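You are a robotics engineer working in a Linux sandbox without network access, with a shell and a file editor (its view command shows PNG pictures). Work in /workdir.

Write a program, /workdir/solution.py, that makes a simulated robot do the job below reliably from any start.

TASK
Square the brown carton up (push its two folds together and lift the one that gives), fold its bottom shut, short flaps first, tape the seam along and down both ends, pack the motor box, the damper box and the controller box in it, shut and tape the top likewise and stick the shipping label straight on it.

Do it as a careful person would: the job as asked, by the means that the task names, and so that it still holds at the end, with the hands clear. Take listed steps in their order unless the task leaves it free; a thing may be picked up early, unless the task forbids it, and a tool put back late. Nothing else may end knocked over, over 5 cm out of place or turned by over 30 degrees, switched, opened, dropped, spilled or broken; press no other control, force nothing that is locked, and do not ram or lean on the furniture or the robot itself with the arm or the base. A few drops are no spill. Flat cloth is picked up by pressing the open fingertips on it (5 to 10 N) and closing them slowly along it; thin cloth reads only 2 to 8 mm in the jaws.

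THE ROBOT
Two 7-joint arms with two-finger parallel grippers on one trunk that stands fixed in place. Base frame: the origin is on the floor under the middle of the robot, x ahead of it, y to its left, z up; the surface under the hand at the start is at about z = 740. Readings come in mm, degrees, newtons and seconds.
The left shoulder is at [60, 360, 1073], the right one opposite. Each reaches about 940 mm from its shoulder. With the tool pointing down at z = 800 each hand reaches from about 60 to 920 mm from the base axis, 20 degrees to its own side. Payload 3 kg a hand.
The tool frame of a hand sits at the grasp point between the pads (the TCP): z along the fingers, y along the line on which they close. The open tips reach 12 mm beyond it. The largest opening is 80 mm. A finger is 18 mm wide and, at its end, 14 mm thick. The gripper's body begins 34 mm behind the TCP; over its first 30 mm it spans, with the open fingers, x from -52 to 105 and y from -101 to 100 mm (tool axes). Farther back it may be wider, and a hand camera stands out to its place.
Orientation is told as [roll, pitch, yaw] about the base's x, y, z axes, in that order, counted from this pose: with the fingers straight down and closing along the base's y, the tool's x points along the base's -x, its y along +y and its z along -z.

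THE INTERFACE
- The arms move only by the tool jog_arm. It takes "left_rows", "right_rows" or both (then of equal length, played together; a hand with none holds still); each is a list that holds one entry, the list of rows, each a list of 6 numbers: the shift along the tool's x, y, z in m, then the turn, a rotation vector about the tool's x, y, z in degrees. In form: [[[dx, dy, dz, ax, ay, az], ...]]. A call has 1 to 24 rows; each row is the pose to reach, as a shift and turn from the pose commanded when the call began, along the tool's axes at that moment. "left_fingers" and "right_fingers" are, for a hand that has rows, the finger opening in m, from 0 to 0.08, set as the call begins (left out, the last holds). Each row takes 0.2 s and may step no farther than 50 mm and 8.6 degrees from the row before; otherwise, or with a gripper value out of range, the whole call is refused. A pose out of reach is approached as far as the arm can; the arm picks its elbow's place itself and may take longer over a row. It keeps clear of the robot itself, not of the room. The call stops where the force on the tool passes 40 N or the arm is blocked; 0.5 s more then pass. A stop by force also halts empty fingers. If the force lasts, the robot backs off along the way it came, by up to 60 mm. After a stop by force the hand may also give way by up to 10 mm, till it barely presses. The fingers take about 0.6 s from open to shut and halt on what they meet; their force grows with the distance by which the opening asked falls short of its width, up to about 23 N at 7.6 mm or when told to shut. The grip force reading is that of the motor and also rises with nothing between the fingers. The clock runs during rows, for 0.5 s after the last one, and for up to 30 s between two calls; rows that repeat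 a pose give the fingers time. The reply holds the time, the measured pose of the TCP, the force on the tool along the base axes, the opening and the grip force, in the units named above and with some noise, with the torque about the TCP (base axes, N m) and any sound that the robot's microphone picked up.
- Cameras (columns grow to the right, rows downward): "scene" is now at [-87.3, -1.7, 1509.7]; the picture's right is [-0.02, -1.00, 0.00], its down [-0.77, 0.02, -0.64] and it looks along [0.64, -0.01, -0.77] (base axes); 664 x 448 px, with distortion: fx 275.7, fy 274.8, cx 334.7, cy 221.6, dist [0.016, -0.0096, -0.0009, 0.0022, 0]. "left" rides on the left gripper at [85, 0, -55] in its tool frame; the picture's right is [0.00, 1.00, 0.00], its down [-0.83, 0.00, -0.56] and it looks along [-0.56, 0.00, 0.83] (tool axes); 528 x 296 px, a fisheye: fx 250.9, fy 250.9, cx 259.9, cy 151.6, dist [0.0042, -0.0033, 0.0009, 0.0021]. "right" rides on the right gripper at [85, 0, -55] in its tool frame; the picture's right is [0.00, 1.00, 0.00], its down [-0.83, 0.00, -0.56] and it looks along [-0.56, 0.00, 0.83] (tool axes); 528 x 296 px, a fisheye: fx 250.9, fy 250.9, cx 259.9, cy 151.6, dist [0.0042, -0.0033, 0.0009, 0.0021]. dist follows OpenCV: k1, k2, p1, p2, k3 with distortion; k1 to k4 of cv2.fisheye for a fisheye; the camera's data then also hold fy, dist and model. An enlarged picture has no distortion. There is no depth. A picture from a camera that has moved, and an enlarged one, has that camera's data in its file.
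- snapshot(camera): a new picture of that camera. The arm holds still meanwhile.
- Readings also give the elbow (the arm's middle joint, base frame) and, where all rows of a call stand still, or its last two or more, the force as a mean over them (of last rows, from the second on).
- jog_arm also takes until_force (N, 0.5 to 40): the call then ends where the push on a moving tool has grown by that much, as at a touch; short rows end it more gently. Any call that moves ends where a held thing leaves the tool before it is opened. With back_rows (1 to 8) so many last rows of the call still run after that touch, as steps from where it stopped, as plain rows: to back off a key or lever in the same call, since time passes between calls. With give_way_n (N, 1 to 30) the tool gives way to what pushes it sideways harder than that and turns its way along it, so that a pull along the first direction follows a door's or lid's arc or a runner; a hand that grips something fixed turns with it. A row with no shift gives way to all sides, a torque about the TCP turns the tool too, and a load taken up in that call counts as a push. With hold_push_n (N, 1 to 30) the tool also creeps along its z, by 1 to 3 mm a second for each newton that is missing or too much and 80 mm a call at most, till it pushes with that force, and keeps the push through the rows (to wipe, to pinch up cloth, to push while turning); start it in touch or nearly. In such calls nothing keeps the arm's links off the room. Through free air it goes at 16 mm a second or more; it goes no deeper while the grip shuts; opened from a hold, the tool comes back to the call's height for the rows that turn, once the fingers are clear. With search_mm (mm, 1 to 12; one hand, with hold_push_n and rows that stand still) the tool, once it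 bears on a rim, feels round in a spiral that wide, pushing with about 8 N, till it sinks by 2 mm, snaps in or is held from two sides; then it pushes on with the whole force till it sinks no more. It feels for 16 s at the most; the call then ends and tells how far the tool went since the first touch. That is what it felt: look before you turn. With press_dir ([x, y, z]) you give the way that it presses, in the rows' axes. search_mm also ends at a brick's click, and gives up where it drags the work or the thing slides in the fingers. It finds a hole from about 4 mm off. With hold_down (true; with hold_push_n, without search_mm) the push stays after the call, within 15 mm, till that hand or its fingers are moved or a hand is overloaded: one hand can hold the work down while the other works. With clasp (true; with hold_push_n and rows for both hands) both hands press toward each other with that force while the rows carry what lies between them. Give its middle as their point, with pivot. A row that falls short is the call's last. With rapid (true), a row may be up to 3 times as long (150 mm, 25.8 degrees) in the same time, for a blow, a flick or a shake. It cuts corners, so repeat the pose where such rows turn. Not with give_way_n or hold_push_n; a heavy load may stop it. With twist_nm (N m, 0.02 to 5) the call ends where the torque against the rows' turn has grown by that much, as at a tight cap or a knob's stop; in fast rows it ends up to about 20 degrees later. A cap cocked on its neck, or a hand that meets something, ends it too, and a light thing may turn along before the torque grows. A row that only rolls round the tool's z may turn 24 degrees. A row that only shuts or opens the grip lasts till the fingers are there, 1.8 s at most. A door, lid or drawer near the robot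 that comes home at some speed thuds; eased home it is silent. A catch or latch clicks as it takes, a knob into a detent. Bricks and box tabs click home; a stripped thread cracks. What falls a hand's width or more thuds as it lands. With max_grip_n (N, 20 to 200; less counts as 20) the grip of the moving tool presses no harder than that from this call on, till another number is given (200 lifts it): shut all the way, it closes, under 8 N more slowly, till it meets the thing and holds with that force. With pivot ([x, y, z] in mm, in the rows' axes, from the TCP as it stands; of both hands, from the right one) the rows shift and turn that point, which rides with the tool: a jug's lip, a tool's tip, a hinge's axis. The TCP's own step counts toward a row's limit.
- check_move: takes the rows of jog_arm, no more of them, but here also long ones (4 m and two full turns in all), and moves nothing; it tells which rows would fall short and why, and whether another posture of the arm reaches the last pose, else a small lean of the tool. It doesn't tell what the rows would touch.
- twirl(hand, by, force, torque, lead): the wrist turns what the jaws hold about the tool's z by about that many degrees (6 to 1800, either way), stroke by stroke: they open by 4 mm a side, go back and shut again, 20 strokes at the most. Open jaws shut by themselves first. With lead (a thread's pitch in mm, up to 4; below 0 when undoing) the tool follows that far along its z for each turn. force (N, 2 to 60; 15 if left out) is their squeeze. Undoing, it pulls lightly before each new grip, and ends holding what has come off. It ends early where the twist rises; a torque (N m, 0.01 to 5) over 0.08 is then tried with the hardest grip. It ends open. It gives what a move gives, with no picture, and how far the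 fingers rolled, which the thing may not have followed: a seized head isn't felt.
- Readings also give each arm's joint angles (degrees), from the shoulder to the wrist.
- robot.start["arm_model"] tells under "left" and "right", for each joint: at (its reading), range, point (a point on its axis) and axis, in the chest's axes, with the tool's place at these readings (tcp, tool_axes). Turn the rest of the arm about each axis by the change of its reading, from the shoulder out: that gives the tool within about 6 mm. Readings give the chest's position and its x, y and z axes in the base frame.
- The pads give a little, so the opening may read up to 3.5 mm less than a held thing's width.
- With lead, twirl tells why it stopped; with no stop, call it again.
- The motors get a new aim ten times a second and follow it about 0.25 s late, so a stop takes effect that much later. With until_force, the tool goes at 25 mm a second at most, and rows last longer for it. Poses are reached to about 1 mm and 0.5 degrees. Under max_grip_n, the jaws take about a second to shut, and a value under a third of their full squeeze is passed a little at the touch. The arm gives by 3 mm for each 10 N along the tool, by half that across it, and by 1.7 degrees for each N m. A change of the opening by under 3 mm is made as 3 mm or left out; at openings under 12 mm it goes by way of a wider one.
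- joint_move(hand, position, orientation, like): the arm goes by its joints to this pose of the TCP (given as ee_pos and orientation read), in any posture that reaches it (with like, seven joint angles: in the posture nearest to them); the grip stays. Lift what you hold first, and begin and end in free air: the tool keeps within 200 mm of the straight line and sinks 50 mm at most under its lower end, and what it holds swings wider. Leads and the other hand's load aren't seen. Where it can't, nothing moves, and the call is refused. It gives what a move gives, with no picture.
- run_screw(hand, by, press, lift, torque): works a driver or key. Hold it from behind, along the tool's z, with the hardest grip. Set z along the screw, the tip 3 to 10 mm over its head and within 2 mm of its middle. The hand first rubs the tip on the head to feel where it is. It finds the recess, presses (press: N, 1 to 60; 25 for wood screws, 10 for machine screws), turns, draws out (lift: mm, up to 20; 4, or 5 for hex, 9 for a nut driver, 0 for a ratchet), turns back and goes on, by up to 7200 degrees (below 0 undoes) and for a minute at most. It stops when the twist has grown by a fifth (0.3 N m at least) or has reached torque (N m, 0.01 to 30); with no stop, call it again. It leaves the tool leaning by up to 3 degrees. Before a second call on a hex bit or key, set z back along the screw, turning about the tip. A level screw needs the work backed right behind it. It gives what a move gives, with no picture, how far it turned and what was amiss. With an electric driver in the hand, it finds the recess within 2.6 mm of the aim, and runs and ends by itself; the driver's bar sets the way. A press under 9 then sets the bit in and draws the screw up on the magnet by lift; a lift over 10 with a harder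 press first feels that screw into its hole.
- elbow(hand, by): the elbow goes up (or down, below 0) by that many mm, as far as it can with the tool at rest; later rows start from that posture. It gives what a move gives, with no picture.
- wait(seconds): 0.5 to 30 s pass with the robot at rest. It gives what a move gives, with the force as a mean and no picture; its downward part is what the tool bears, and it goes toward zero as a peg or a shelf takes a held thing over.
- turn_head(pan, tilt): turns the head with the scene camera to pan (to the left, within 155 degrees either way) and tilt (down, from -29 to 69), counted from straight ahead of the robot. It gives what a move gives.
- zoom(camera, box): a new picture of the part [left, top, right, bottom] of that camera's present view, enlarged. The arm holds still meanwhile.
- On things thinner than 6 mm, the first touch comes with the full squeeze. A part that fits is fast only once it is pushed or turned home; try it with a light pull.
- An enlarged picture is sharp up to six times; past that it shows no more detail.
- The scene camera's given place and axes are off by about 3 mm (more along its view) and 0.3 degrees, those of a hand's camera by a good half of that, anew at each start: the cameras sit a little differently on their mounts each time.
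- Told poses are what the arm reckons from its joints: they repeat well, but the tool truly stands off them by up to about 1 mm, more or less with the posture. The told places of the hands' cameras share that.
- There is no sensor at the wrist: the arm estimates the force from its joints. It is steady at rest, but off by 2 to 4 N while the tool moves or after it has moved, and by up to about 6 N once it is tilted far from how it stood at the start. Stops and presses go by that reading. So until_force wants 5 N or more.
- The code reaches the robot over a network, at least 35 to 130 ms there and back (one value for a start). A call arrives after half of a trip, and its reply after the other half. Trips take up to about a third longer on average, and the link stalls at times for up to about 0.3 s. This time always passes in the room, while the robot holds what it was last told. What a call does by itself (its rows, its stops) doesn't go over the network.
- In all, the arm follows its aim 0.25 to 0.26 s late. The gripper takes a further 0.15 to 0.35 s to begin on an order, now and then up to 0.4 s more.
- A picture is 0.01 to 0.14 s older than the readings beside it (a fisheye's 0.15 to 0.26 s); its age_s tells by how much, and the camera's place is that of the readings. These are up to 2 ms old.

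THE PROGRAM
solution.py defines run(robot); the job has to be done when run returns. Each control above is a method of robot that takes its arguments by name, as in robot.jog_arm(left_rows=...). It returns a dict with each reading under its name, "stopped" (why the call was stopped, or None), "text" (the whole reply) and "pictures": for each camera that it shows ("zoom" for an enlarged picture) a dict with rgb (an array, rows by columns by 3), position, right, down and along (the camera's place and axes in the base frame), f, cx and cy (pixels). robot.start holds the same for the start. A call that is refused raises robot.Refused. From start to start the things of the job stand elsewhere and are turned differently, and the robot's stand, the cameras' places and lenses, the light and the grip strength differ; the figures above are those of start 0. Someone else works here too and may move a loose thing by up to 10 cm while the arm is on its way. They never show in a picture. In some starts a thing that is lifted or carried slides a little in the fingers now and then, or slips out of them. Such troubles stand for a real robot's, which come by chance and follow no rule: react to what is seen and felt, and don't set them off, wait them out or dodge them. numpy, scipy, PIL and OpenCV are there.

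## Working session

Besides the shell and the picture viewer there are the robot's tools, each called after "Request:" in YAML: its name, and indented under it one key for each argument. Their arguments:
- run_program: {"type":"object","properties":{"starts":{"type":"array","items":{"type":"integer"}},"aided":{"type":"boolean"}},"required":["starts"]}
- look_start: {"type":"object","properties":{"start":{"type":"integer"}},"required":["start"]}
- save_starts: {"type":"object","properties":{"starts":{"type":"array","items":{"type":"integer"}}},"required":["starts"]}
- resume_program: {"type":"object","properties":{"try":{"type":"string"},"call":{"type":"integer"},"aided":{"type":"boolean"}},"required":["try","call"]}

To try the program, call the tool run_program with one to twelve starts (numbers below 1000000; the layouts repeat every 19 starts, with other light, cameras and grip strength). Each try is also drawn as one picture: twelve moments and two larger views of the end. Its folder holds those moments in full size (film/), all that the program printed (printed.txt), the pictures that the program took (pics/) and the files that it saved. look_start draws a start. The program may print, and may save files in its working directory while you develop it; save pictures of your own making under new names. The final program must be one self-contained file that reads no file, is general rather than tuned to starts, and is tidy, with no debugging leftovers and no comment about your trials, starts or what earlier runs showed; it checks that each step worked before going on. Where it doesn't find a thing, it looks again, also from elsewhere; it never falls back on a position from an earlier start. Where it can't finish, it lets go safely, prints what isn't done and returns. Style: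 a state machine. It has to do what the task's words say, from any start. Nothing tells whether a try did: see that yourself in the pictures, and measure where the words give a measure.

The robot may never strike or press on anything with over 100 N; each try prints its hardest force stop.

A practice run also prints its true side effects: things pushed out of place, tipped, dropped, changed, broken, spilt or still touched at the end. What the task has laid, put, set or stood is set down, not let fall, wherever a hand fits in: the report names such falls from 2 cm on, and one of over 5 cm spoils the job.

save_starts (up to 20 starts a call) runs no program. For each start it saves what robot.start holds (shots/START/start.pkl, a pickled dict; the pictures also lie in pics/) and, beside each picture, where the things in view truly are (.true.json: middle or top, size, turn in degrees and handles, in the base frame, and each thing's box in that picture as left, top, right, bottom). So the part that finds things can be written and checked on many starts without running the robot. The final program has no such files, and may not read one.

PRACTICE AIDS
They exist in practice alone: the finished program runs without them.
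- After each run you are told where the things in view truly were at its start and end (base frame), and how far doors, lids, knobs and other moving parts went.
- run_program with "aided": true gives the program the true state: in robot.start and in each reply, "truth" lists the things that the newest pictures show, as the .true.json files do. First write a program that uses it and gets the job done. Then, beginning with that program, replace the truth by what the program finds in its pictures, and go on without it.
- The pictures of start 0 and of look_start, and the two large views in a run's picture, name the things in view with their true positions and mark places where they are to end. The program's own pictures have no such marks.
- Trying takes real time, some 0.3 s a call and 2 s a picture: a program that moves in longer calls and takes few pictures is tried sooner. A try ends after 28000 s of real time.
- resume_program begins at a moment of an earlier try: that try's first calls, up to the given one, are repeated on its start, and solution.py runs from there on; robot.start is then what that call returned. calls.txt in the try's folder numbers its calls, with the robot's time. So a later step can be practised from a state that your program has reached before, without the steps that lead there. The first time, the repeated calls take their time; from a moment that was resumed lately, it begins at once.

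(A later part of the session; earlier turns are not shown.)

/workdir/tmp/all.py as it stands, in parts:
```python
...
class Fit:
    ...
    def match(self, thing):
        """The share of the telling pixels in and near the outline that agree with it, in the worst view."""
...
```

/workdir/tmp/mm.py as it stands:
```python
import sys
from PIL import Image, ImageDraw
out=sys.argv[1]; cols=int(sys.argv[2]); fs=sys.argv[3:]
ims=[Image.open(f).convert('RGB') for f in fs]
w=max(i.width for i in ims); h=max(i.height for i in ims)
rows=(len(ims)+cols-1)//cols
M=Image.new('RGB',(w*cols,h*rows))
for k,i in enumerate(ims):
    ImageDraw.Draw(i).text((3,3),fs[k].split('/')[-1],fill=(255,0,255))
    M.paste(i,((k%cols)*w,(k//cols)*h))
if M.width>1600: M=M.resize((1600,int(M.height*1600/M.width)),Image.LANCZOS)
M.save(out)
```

```bash
cd /workdir && cut -c1-230 runs/064_start5/moves.txt | sed 's/ q\[[^]]*\]//g' | head -120
```

```text
== survey 0
1 3.0 joi survey:1200 look_round:1079 | l [429,500,1120] F[0,-2,0] w80
2 5.0 joi survey:1200 look_round:1079 | r [430,-500,1120] F[-1,0,0] w80
    see_bench  Bench(front=383.5458123131, left=165.1638122264613, leaflet=Block(x=846.0370238969992, y=-320.0491897156466, yaw=1.0, length=0, width=434.9148822198342, height=265, base=0)) 0.0s
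    spot tape gun G(601.3 -651.3 10.0) 0.7s
      true G(603.0 -654.0 11.0)
    spot shipping label L(697.1 -27.8 165.0 75) 0.2s
      true L(697.0 -33.0 164.0 75.0)
    spot motor box B(486.0 -44.4 30.0 56 56 50 0) 0.2s
      true B(489.0 -48.0 121.0 56 56 50 0)
    see motor box B(485.5 -43.9 31.0 56 56 50 0) 0.2s
      true B(489.0 -48.0 31.0 56 56 50 0)
    spot damper box B(474.7 51.0 -50.0 70 45 35 0) 0.3s
      true B(478.0 47.0 130.0 70 45 35 0)
    see damper box B(474.2 51.3 -50.0 70 45 35 0) 0.2s
      true B(478.0 47.0 -50.0 70 45 35 0)
    spot controller box B(580.5 103.5 -95.0 90 52 30 0) 0.3s
      true B(583.0 98.0 84.0 90 52 30 0)
    see controller box B(580.5 103.0 -95.8 90 52 30 0) 0.2s
      true B(583.0 98.0 -96.0 90 52 30 0)
    spot_carton  C(604.0 -260.3 -85.0 lying 2 0 0 0 0) 0.3s
      true C(605.0 -264.0 -85.0 lying 2.0 0 0 0 0)
== clear_table 6
7 20.9 joi look_down_at:1101 approach:1019 | r [486,-44,1012] F[0,0,0] w80
8 22.1 jog take_box:1114 look_down_at:1102 | r [485,-44,930] F[0,0,1] w80
    see motor box B(487.5 -47.4 31.0 56 56 50 0) 0.2s
      true B(489.0 -48.0 31.0 56 56 50 0)
10 23.6 jog carry:1165 take_box:1116 | r [489,-47,820] F[0,0,0] w80
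11 25.2 jog carry:1165 take_box:1117 | r [489,-48,780] F[0,2,2] w80
12 27.2 jog carry:1165 take_box:1118 | r [489,-48,780] F[0,2,2] w56
13 31.4 jog park:1142 carry:1168 | r [678,120,792] F[0,0,0] w56
14 32.6 jog park:1142 carry:1169 | r [679,120,780] F[-2,0,1] w56
15 33.9 jog carry:1171 release_box:1123 | r [679,120,780] F[-2,1,1] w69
16 35.1 jog carry:1171 release_box:1124 | r [679,120,800] F[-1,-1,0] w69
17 37.0 jog carry:1173 rise:1035 | r [679,120,1012] F[0,0,0] w69
18 40.3 joi look_down_at:1101 approach:1019 | r [474,51,1012] F[1,1,1] w69
19 41.6 jog take_box:1114 look_down_at:1102 | r [474,51,915] F[0,0,2] w80
    see damper box B(478.0 48.3 -50.0 70 45 35 0) 0.2s
      true B(478.0 47.0 -50.0 70 45 35 0)
21 43.1 jog carry:1165 take_box:1116 | r [477,47,805] F[-1,0,1] w67
22 44.6 jog carry:1165 take_box:1117 | r [478,47,765] F[0,1,1] w67
23 46.4 jog carry:1165 take_box:1118 | r [478,47,765] F[0,1,1] w44
24 49.9 jog park:1142 carry:1168 | r [469,105,777] F[-1,0,1] w44
25 51.0 jog park:1142 carry:1169 | r [468,105,766] F[0,0,4] w44
26 52.8 jog carry:1171 release_box:1123 | r [468,105,766] F[0,0,2] w58
27 54.0 jog carry:1171 release_box:1124 | r [469,105,785] F[0,0,0] w58
28 55.9 jog carry:1173 rise:1035 | r [469,104,1012] F[0,-1,-1] w58
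== slide_carton 28
29 58.8 joi slide_carton:1237 look_round:1079 | r [430,-500,1120] F[0,0,1] w58
    spot tape gun G(599.3 -650.2 10.0) 0.8s
      true G(603.0 -654.0 11.0)
    spot shipping label L(696.9 -27.9 165.0 75) 0.2s
      true L(697.0 -33.0 164.0 75.0)
    spot motor box B(676.2 124.5 45 56 56 50 0) 0.2s
      true B(679.0 120.0 135.0 56 56 50 0)
    see motor box B(676.4 125.2 44.8 56 56 50 0) 0.2s
      true B(679.0 120.0 45.0 56 56 50 0)
    spot damper box B(465.9 110.4 0 70 45 35 0) 0.3s
      true B(468.0 105.0 180.0 70 45 35 0)
    see damper box B(464.4 109.9 0 70 45 35 0) 0.2s
      true B(468.0 105.0 0.0 70 45 35 0)
    spot controller box B(581.3 103.4 -95.0 90 52 30 0) 0.3s
      true B(583.0 98.0 84.0 90 52 30 0)
    see controller box B(580.5 102.9 -95.8 90 52 30 0) 0.2s
      true B(583.0 98.0 -96.0 90 52 30 0)
    spot_carton  C(603.4 -260.3 -85.0 lying 2 0 0 0 0) 0.3s
      true C(605.0 -264.0 -85.0 lying 2.0 0 0 0 0)
34 65.1 joi drag:1062 approach:1019 | r [608,-312,1012] F[-1,-1,-1] w58
35 67.1 jog slide_carton:1241 drag:1063 | r [608,-312,776] F[-2,1,0] w80
36 68.4 jog slide_carton:1241 drag:1064 | r [608,-311,765] F[-2,0,10] w80
37 72.0 jog slide_carton:1241 drag:1065 | r [510,-253,765] F[4,-2,8] w79
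38 73.2 jog slide_carton:1241 drag:1066 | r [508,-252,779] F[0,2,0] w80
39 75.1 jog drag:1067 rise:1035 | r [508,-252,1012] F[0,2,0] w80
40 79.3 joi look_at_carton:1094 view:1075 | r [523,-422,1073] F[-1,0,0] w80
41 82.3 joi look_at_carton:1094 view:1075 | l [485,-129,1073] F[0,0,0] w80
    see_carton  C(522.7 -212.8 -84.6 lying 2 0 0 0 0) 0.3s
      true C(524.0 -213.0 -85.0 lying 2.0 0 0 0 0)
== slide_carton 43
44 85.2 joi slide_carton:1237 look_round:1079 | l [430,502,1120] F[1,-1,1] w80
45 87.0 joi slide_carton:1237 look_round:1079 | r [430,-500,1120] F[0,1,0] w80
    spot tape gun G(602.4 -651.7 10.0) 0.8s
      true G(603.0 -654.0 11.0)
    spot shipping label L(697.0 -27.8 165.0 75) 0.2s
      true L(697.0 -33.0 164.0 75.0)
    spot motor box B(676.3 124.6 45 56 56 50 0) 0.2s
      true B(679.0 120.0 135.0 56 56 50 0)
    see motor box B(676.5 125.1 45 56 56 50 0) 0.2s
      true B(679.0 120.0 45.0 56 56 50 0)
    spot damper box B(466.0 110.5 0 70 45 35 0) 0.3s
      true B(468.0 105.0 180.0 70 45 35 0)
    see damper box B(464.5 109.8 0 70 45 35 0) 0.2s
      true B(468.0 105.0 0.0 70 45 35 0)
    spot controller box B(580.6 103.8 -96.2 90 52 30 0) 0.3s
      true B(583.0 98.0 84.0 90 52 30 0)
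    see controller box B(580.4 102.8 -95.5 90 52 30 0) 0.2s
      true B(583.0 98.0 -96.0 90 52 30 0)
    spot_carton  C(522.2 -210.1 -85.0 lying 2.0 0 0 0 0) 0.3s
      true C(524.0 -213.0 -85.0 lying 2.0 0 0 0 0)
50 91.6 joi drag:1062 approach:1019 | r [527,-261,1012] F[0,0,0] w80
51 93.6 jog slide_carton:1241 drag:1063 | r [526,-261,777] F[-1,1,1] w80
52 94.9 jog slide_carton:1241 drag:1064 | r [526,-261,765] F[-7,-1,13] w80
53 96.1 jog slide_carton:1241 drag:1065 | r [510,-252,765] F[3,-2,8] w79
54 97.2 jog slide_carton:1241 drag:1066 | r [508,-252,779] F[0,0,-1] w80
55 99.2 jog drag:1067 rise:1035 | r [507,-252,1012] F[0,0,-1] w80
56 101.4 joi look_at_carton:1094 view:1075 | r [523,-422,1073] F[1,0,-1] w80
57 103.6 joi look_at_carton:1094 view:1075 | l [484,-129,1073] F[0,0,0] w80
    see_carton  C(513.7 -207.1 -84.4 lying 2 0 0 0 0) 0.3s
      true C(515.0 -207.0 -85.0 lying 2.0 0 0 0 0)
== slide_carton 59
60 106.4 joi slide_carton:1237 look_round:1079 | l [430,502,1120] F[2,-2,1] w80
61 108.3 joi slide_carton:1237 look_round:1079 | r [430,-500,1120] F[0,2,-1] w80
    spot tape gun G(602.3 -651.7 10.0) 0.8s
      true G(603.0 -654.0 11.0)
    spot shipping label L(697.0 -27.9 165.0 75) 0.2s
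      true L(697.0 -33.0 164.0 75.0)
    spot motor box B(676.3 124.5 45 56 56 50 0) 0.2s
      true B(679.0 120.0 135.0 56 56 50 0)
    see motor box B(676.3 125.0 44.5 56 56 50 0) 0.2s
      true B(679.0 120.0 45.0 56 56 50 0)
    spot damper box B(466.0 110.4 0 70 45 35 0) 0.2s
```

View /workdir/runs/064_start5/film.png

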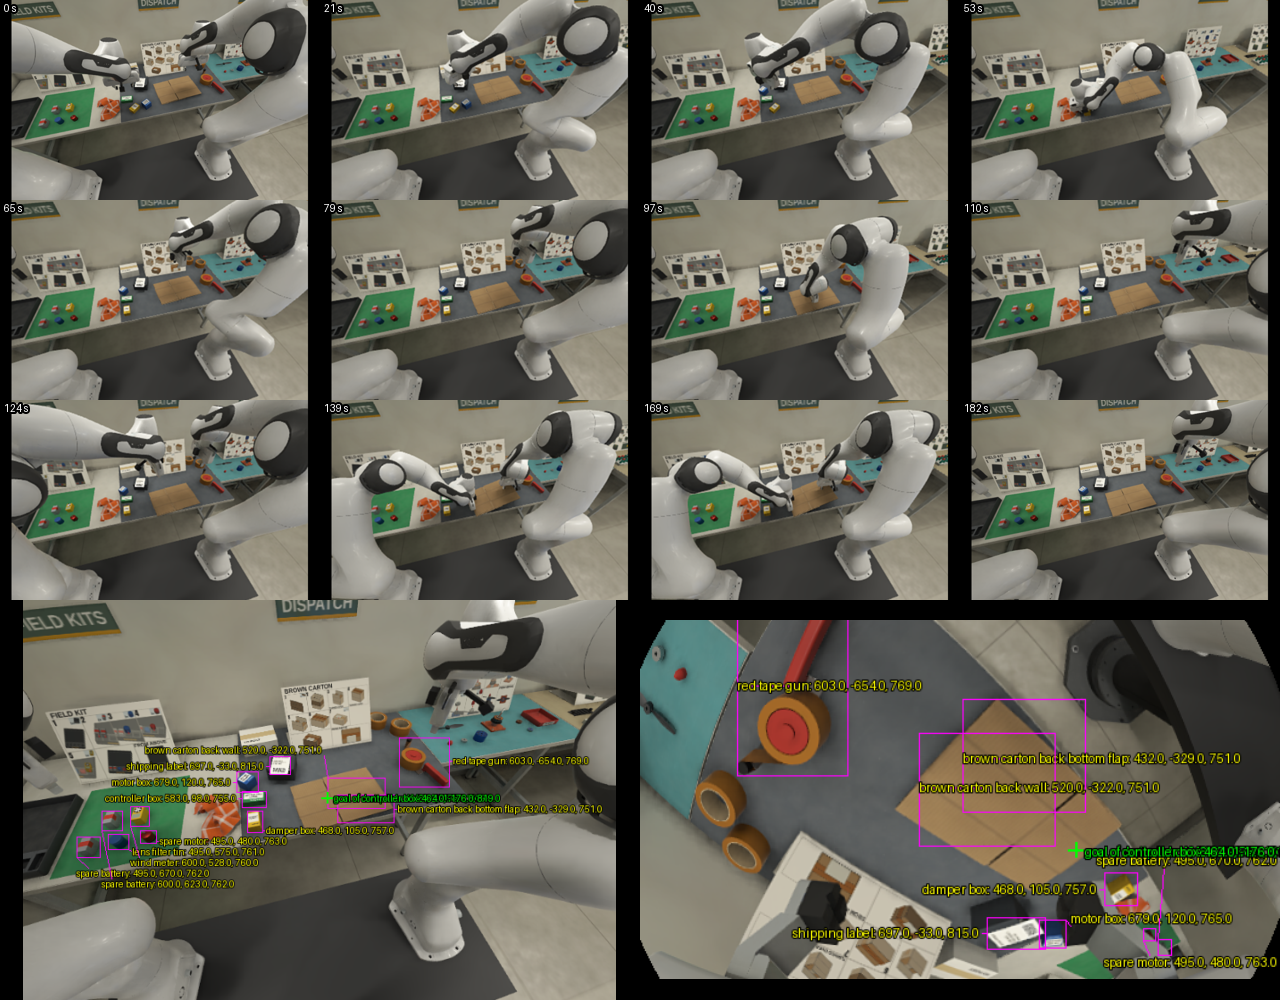

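```bash
cd /workdir && cat > dev/log.py <<'E'
"""python dev/log.py run [from_call [to_call]] [-q] [-a]"""
import sys,glob,re
a=[x for x in sys.argv[1:] if x[0]!='-']; run=sorted(glob.glob(f'/workdir/runs/{a[0]}*'))[0]; lo=int(a[1]) if len(a)>1 else 0; hi=int(a[2]) if len(a)>2 else 1e9; n=0; skip=False
for l in open(run+'/moves.txt'):
    l=l.rstrip(); m=re.match(r'(\d+) ',l)
    if m: n=int(m[1])
    if l.startswith('=='): n=int(l.split()[-1])
    if not lo<=n<=hi: continue
    if l.startswith('      true'):
        if skip: continue
    else: skip='-a' not in sys.argv and 'FAILED' not in l and (l.startswith(('    spot ','    see_bench')) or l.startswith('    see ') and prev.startswith('    spot ')); prev=l
    if skip: continue
    if '-s' in sys.argv and m and '!!' not in l and 'REFUSED' not in l: continue
    if '-q' not in sys.argv: l=re.sub(r' q\[[^]]*\]','',l)
    l=re.sub(r'^(\d+) [\d.]+ (jo[gi]) ',lambda m:m[1]+(' J ' if m[2]=='joi' else ' '),l).replace(' (the readings are from after the stop); the commanded pose is now the measured one','')
    print(l[:260])
E
python dev/log.py 064 60; grep -n "square\|raising\|backing" dev/lib0.py | head
```

```text
60 J slide_carton:1237 look_round:1079 | l [430,502,1120] F[2,-2,1] w80
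61 J slide_carton:1237 look_round:1079 | r [430,-500,1120] F[0,2,-1] w80
    spot_carton  C(513.0 -203.8 -85.0 lying 2.0 0 0 0 0) 0.3s
      true C(515.0 -207.0 -85.0 lying 2.0 0 0 0 0)
66 J drag:1062 approach:1019 | r [518,-255,1012] F[0,-1,1] w80
67 slide_carton:1241 drag:1063 | r [518,-255,776] F[-1,1,1] w80
68 slide_carton:1241 drag:1064 | r [518,-255,765] F[-1,-1,9] w80
69 slide_carton:1241 drag:1065 | r [512,-252,765] F[6,-2,9] w79
70 slide_carton:1241 drag:1066 | r [508,-251,779] F[0,0,-1] w80
71 drag:1067 rise:1035 | r [508,-251,1012] F[1,1,0] w80
72 J look_at_carton:1094 view:1075 | r [523,-422,1073] F[1,1,0] w80
73 J look_at_carton:1094 view:1075 | l [485,-129,1072] F[0,-1,1] w80
    see_carton  C(507.3 -203.8 -84.6 lying 2 0 0 0 0) 0.3s
      true C(508.0 -204.0 -85.0 lying 2.0 0 0 0 0)
== square 75
76 J square:1254 approach:1019 | l [497,-74,1012] F[0,0,0] w80
77 J square:1255 approach:1019 | r [529,-440,1021] F[0,1,1] w80
78 run:988 square:1256 | l [497,-74,774] F[0,-1,1] w80 | r [529,-440,784] F[0,-1,2] w80
79 run:988 square:1258 | l [499,-76,752] F[-4,19,4] w80 | r [527,-415,765] F[2,-21,0] w80
80 run:988 square:1260 | r [527,-409,834] F[3,-23,3] w80
81 run:988 square:1261 | l [499,-68,754] F[-1,0,0] w80 | r [526,-390,873] F[0,1,0] w80 !! stopped in row 9 (right hand): the force on the tool passed its limit at 48 N
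82 run:991 let_go:1053 | l [499,-68,754] F[-1,0,0] w80
83 let_go:1053 rise:1035 | l [500,-66,1013] F[0,-1,0] w80
84 run:991 let_go:1053 | r [526,-391,873] F[0,0,0] w80
85 let_go:1053 rise:1035 | r [526,-393,1019] F[0,0,0] w80
86 J run:991 let_go:1053 | l [430,500,1120] F[2,-2,0] w80
87 J run:991 let_go:1053 | r [429,-500,1120] F[1,0,0] w80
    spot_carton  C(506.4 -185.2 -85.0 lying 2.0 0 0 0 0) 0.3s
      true C(509.0 -189.0 -85.0 lying 2.0 0 0 0 0)
== square 91
92 J square:1254 approach:1019 | l [495,-55,1012] F[0,-1,0] w80
93 J square:1255 approach:1019 | r [527,-422,1022] F[0,0,1] w80
94 run:988 square:1256 | l [495,-56,774] F[-1,-1,-1] w80 | r [527,-421,784] F[0,0,0] w80
95 run:988 square:1258 | l [496,-58,753] F[-2,18,6] w80 | r [525,-397,765] F[2,-25,0] w80
96 run:988 square:1260 | r [526,-390,833] F[2,-23,2] w80
97 run:988 square:1261 | l [496,-50,754] F[0,-1,1] w80 | r [525,-371,870] F[1,0,1] w80 !! stopped in row 9 (right hand): the force on the tool passed its limit at 45 N
98 run:991 let_go:1053 | l [497,-49,754] F[0,-1,0] w80
99 let_go:1053 rise:1035 | l [496,-47,1013] F[-1,-1,-1] w80
100 run:991 let_go:1053 | r [525,-373,871] F[1,0,0] w80
101 let_go:1053 rise:1035 | r [524,-374,1020] F[1,0,0] w80
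102 J run:991 let_go:1053 | l [430,500,1120] F[0,-1,0] w80
103 J run:991 let_go:1053 | r [430,-500,1120] F[1,0,0] w80
```

```bash
cd /workdir && ls runs | tr '\n' ' ' | cut -c1-1500; ls runs/010*; grep -n "^def " dev/lib0.py; ls tmp | tr '\n' ' '
```

```text
002_start0 003_start0 004_start0 005_start0 006_start5 007_start5 008_start5 009_start5 010_start1 011_start1 012_start17 013_start7 014_start7 015_start7 016_start5 017_start5 018_start5 019_start5 020_start5 021_start5 022_start5 023_start5 024_start5 025_start5 026_start5 027_start5 028_start5 029_start5 030_start5 031_start5 032_start5 033_start5 034_start5 035_start5 036_start5 037_start5 038_start5 039_start5 040_start5 041_start5 042_start5 043_start5 044_start5 045_start5 046_start5 047_start5 048_start5 049_start5 050_start5 051_start5 052_start5 053_start5 054_start5 055_start5 056_start5 057_start5 058_start5 059_start5 060_start5 061_start24 062_start19 062_start20 062_start21 062_start22 062_start23 062_start25 062_start26 062_start27 062_start28 063_start29 063_start30 063_start31 063_start32 063_start33 063_start34 063_start35 063_start36 063_start37 064_start5 
calls.txt
film
film.png
gz0.json
gz0.png
gz1.json
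gz1.png
gz2.json
gz2.png
gz3.json
gz3.png
gz4.json
gz4.png
gz5.json
gz5.png
pics
printed.txt
solution.py
5:def rpy2R(o): return Rot.from_euler('xyz', o, degrees=True).as_matrix() @ R0
6:def R2rpy(R): return Rot.from_matrix(R @ R0).as_euler('xyz', degrees=True)
7:def unit(v): v=np.asarray(v,float); return v/np.linalg.norm(v)
8:def frame(z, y):
10:def rot(axis,deg): return Rot.from_rotvec(unit(axis)*np.radians(deg)).as_matrix()
70:def thing(r,name):
73:def carton_state(b,cam='scene'):
82:def wall(b,cam='scene'):
88:def scene_zoom(b,P,half,name):
93:def gp(pr,psi):
96:def hand_zoom(b,h,P,half,name):
101:def go(b,left=None,right=None,step=40,ang=7,fingers=None,**kw):
113:def sd(a): return np.sin(np.radians(a))
114:def cd(a): return np.cos(np.radians(a))
115:def at(P,R,off): return np.array(P,float)-R@np.array(off,float),R
116:def FF(b,tag=''):
118:def st(b,tag='',cam='scene'):
125:def sz(b,P,half,name):
129:def claspR(n,d,beta=45):
132:def J(b): print('   J',np.round(b.r['left_joint angles']).astype(int).tolist(),np.round(b.r['right_joint angles']).astype(int).tolist())
133:def flip(b,M,n,half,grip,z1,M1,a0=62,lift=185,w=60):
147:def axes(a): W=rot(Z,a); return W@X,W@Y,W
148:def carry(b,M0,a0,M1,a1,lift=8):
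154:def longs(b,M,a):
162:def take_gun(b,G,yaw):
166:def put_gun(b,G,yaw):
169:def tipat(P,R,nrm,y=0):
173:def clasp2(M,a,roll,beta,gap):
179:def jm(b,h,pose,like):
182:def tip_over(b,C0,a0,C1,a1,H,L,grip,opening,beta=10,like=None):
199:def move_box(b,h,P,yaw,top,P1,yaw1,opening=80):
203:def spread(b,M,a,amax=80):
213:def leanR(c,tau):
215:def pack(b,M,a,P,c,h,tau,off,y,floor,dip,opening,side=0):
225:def shorts(b,M,a):
235:def inward(b,M,a,angs,start=-62):
248:def carry2(b,M0,a0,M1,a1,lean):
254:def tape(b,M,a,tail=60):
a.png all.py b.png col.py d.txt d0.txt d1.txt f2.py grid.py h_front.png h_frontcz.png h_frontz.png h_side.png h_side2.png h_side2z.png h_sidez.png k1.py k2.py lab.py lay.py lay2.py layouts.txt lays.py m.png m0.png m1.png m2.png m3.png maps.py mm.py mont.py o.png o0.png o1.png o2.png ortho.py q.py top.py truth0.json truth1.json truth10.json truth11.json truth12.json truth13.json truth14.json truth15.json truth16.json truth17.json truth18.json truth2.json truth3.json truth4.json truth5.json truth6.json truth7.json truth8.json truth9.json 
```

```bash
cd /workdir && ls runs/064_start5/film; python tmp/mm.py tmp/a.png 2 runs/064_start5/film/*09* runs/064_start5/film/*10* 2>&1 | tail -1
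```

```text
00_0s.png
01_21s.png
02_40s.png
03_53s.png
04_65s.png
05_79s.png
06_97s.png
07_110s.png
08_124s.png
09_139s.png
10_169s.png
11_182s.png
```

```bash
cd /workdir && grep -l "135" runs/0[0-5]*/solution.py | head -20; for r in 006 007 008 009 016 017; do echo "--- $r"; sed -n '/^def run/,$p' runs/${r}_start5/solution.py | head -40 | cut -c1-220; done | head -150
```

```text
runs/010_start1/solution.py
runs/011_start1/solution.py
runs/012_start17/solution.py
runs/030_start5/solution.py
runs/031_start5/solution.py
runs/033_start5/solution.py
runs/038_start5/solution.py
runs/039_start5/solution.py
runs/041_start5/solution.py
runs/042_start5/solution.py
runs/051_start5/solution.py
runs/053_start5/solution.py
runs/054_start5/solution.py
runs/055_start5/solution.py
runs/056_start5/solution.py
runs/057_start5/solution.py
runs/058_start5/solution.py
runs/059_start5/solution.py
--- 006
def run(robot):
    b=Bot(robot)
    c=thing(robot.start,'brown carton'); C=np.array(c['centre']); C[2]=740
    a=np.radians(c['yaw']); u=np.array([np.cos(a),np.sin(a),0]); v=np.cross(Z,u)
    def P(U,V,W): return C+U*u+V*v+W*Z
    RL=frame(-Z,v); RR=frame(-Z,v)
    print(RL,RR,u,v)
    b.move(left=(P(-130,0,150),RL),right=(P(282,0,150),RR),fingers={'left':50,'right':50}); b.show()
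    b.move(left=(P(-130,0,13.5),RL),right=(P(282,0,13.5),RR),step=25); b.show()
    b.move(left=(P(-120,0,13.5),RL),right=(P(275,0,13.5),RR),step=25); b.show()
    b.snap('right','r0'); b.zoom('scene',(280,150,480,290),'s0')
    b.move(right=(P(255,0,13.5),RR),step=2,until_force=8); b.show()
    carton_state(b); b.zoom('scene',(280,150,480,290),'s1')
    p=b.pose('right')[0]; U0=(p-C)@u
    print('U0',U0)
    Rr=U0-110-9
    for th in (5,10,20,30,45,60):
        t=np.radians(th)
        b.move(right=(P(110+9+(Rr-2)*np.cos(t),0,13.5+Rr*np.sin(t)),RR),step=8); b.show(th)
        carton_state(b)
    b.zoom('scene',(280,150,480,290),'s2')
--- 007
def run(robot):
    b=Bot(robot)
    c=thing(robot.start,'brown carton'); C=np.array(c['centre']); C[2]=740
    a=np.radians(c['yaw']); u=np.array([np.cos(a),np.sin(a),0]); v=np.cross(Z,u)
    def P(U,V,W): return C+U*u+V*v+W*Z
    RL=frame(-Z,v); RR=frame(-Z,v)
    b.move(left=(P(-130,0,150),RL),right=(P(282,0,150),RR),fingers={'left':50,'right':50}); b.show()
    b.move(left=(P(-130,0,13.5),RL),right=(P(282,0,13.5),RR),step=25); b.show()
    b.move(left=(P(-120,0,13.5),RL),right=(P(275,0,13.5),RR),step=25); b.show()
    b.move(right=(P(262,0,13.5),RR),step=3); b.show()
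    b.zoom('right',(130,60,400,296),'r0')
    for th in (2,5,10,20,30,45,60):
        t=np.radians(th)
        b.move(right=(P(110+9+(143)*np.cos(t),0,13.5+148*np.sin(t)),RR),step=6); b.show(th)
        carton_state(b)
    b.zoom('scene',(280,150,480,290),'s2')
    b.move(right=(P(330,0,150),RR),step=6); b.show(th)
    carton_state(b)
    robot.wait(seconds=10)
    carton_state(b)
--- 008
def run(robot):
    b=Bot(robot)
    c=thing(robot.start,'brown carton'); C=np.array(c['centre']); C[2]=740
    a=np.radians(c['yaw']); u=np.array([np.cos(a),np.sin(a),0]); v=np.cross(Z,u)
    def P(U,V,W): return C+U*u+V*v+W*Z
    RL=frame(-Z,v); RR=frame(-Z,v)
    b.move(left=(P(-130,0,150),RL),right=(P(282,0,150),RR),fingers={'left':50,'right':50}); b.show()
    b.move(left=(P(-130,0,13.5),RL),right=(P(282,0,13.5),RR),step=25); b.show()
    b.move(left=(P(-120,0,13.5),RL),right=(P(275,0,13.5),RR),step=25); b.show()
    for U in (258,252,246,241,237):
        b.move(right=(P(U,0,13.5),RR),step=3); b.show(U); wall(b)
    for W in (15,17,20,24,30):
        b.move(right=(P(238,0,W),RR),step=3); b.show(W); wall(b)
    b.move(right=(P(238,0,13.5),RR),step=3)
    b.move(right=(P(280,0,13.5),RR),step=10); b.show(); wall(b)
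    # close look at the folds
    b.move(left=(P(-130,0,250),RL),right=(P(282,0,200),RR))
    p,R=b.look('right',P(250,-170,110),P(250,-60,5),-v+Z)
    b.move(right=(p,R)); b.show(); b.zoom('right',(210,100,310,200),'fold')
    b.zoom('right',(130,20,390,280),'fold2')
--- 009
def run(robot):
    b=Bot(robot)
    c=thing(robot.start,'brown carton'); C=np.array(c['centre']); C[2]=740
    a=np.radians(c['yaw']); u=np.array([np.cos(a),np.sin(a),0]); v=np.cross(Z,u)
    def P(U,V,W): return C+U*u+V*v+W*Z
    def D(U,V,W): return U*u+V*v+W*Z
    RL=frame(-Z,v); RR=frame(-Z,v)
    b.move(left=(P(-130,0,150),RL),right=(P(282,0,150),RR),fingers={'left':50,'right':50}); b.show()
    b.move(left=(P(-130,0,13.5),RL),right=(P(282,0,13.5),RR),step=25); b.show()
    b.move(left=(P(-120,0,13.5),RL),right=(P(275,0,13.5),RR),step=25); b.show()
    b.move(right=(P(240,0,13.5),RR),step=5); b.show()
    def arc(th,pre):
        t=np.radians(th); return P(110+9+150*np.cos(t)-pre,0,8.3+150*np.sin(t))
    for th,pre in ((6,28),(10,24),(15,16),(20,12),(30,8),(45,6)):
        b.move(right=(arc(th,pre),RR),step=6); b.show(th); wall(b)
    # tilt left hand about its tip corner
    t=25; RL2=rot(v,-t)@RL
    tip=P(-120+9,0,1.5)
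    print(RL2[:,2]@u)
    b.move(left=(tip-RL2@[-9,0,12]+Z*9*2*np.sin(np.radians(t)),RL2),step=6,ang=5); b.show(); wall(b)
    for th,pre in ((60,4),(70,3),(78,3)):
        b.move(right=(arc(th,pre),RR),step=8); b.show(th); wall(b)
    b.zoom('scene',(250,120,480,290),'s1')
    for th,pre in ((70,3),(60,3),(50,3),(40,3),(30,0),(20,-5)):
        b.move(right=(arc(th,pre),RR),step=8); b.show(th); wall(b)
--- 016
def run(robot):
    b=Bot(robot)
    c=thing(robot.start,'brown carton'); C=np.array([*c['centre'][:2],740.]); u=np.array([cd(c['yaw']),sd(c['yaw']),0]); v=np.cross(Z,u)
    P=lambda a,z,w=0: C+a*u+z*Z+w*v
    def L(a,t,z=1.5):
        R=frame(-Z*cd(t)+u*sd(t),v); return at(P(a,z+18*sd(t)),R,[-9,0,12])
    def Rr(a,z,t=10):
        R=frame(-Z*cd(t)-u*sd(t),-u); return at(P(a,z),R,[0,-40,12])
    go(b,left=[L(-122,0,150),L(-122,0,20)],right=[Rr(275,150),Rr(275,20)],fingers={'left':60,'right':80})
    go(b,left=[L(-122,0),L(-111,0)],right=[Rr(275,3.5),Rr(262,3.5)],step=8); st(b,'touch')
    go(b,right=[Rr(232,3.5)],step=4); st(b,'push')
    def arc(th,pre,dz): return Rr(110+150*cd(th)-pre,3.5+150*sd(th)-5+dz-0)
    go(b,right=[arc(*a) for a in ((6,28,-3),(10,24,-2),(15,16,0),(20,12,0),(30,8,0))],step=6); st(b,30)
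    go(b,left=[L(-113,10),L(-114,22)],right=[arc(45,4,-2),arc(60,0,-4)],step=10); st(b,60)
    go(b,right=[arc(70,-2,-6),arc(78,-3,-8)],step=6); st(b,78)
    go(b,left=[L(-140,22,10),L(-200,10,150)]); st(b,'left away')
    def top(th,t,pr=3):
        R=frame(-Z*cd(t)-u*sd(t),-u); return at(P(110+150*cd(th)+3-80*cd(10),7+150*sd(th)-pr),R,[0,40,12])
    go(b,right=[top(85,10),top(90,8)],step=6); st(b,90)
    go(b,right=[top(100,0),top(110,-5)],step=6); st(b,110)
    go(b,right=[top(120,-5),top(130,-5)],step=6); st(b,130)
    go(b,right=[top(140,-5)],step=6); st(b,140)
    go(b,right=[top(a,-5,1) for a in (130,120,110,100)],step=6); st(b,100)
    p,R=b.cmd['right']; go(b,right=[(p+60*Z,R)],step=10); st(b,'rel')
    b.r=robot.wait(seconds=5); st(b,'later')
--- 017
def run(robot):
    b=Bot(robot)
    c=dict(centre=[602,-263],yaw=-84.5); C=np.array([*c['centre'][:2],740.]); u=np.array([cd(c['yaw']),sd(c['yaw']),0]); v=np.cross(Z,u)
    P=lambda a,z,w=0: C+a*u+z*Z+w*v
    def L(a,t,z=1.5):
        R=frame(-Z*cd(t)+u*sd(t),v); return at(P(a,z+18*sd(t)),R,[-9,0,12])
    def Rr(a,z,t=10):
        R=frame(-Z*cd(t)-u*sd(t),-u); return at(P(a,z),R,[0,-40,12])
    go(b,left=[L(-125,22,20),L(-160,22,100),L(-230,10,200)]); st(b,'left away')
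    def top(th,t,pr=3):
        R=frame(-Z*cd(t)-u*sd(t),-u); return at(P(110+150*cd(th)+3-80*cd(10),7+150*sd(th)-pr),R,[0,40,12])
    go(b,right=[top(85,10),top(90,8)],step=6); st(b,90)
    go(b,right=[top(100,0),top(110,-5)],step=6); st(b,110)
    go(b,right=[top(120,-5),top(130,-5)],step=6); st(b,130)
    go(b,right=[top(140,-5)],step=6); st(b,140)
    go(b,right=[top(a,-5,1) for a in (130,120,110,100)],step=6); st(b,100)
    p,R=b.cmd['right']; go(b,right=[(p+60*Z,R)],step=10); st(b,'rel')
    b.r=robot.wait(seconds=5); st(b,'later')
```

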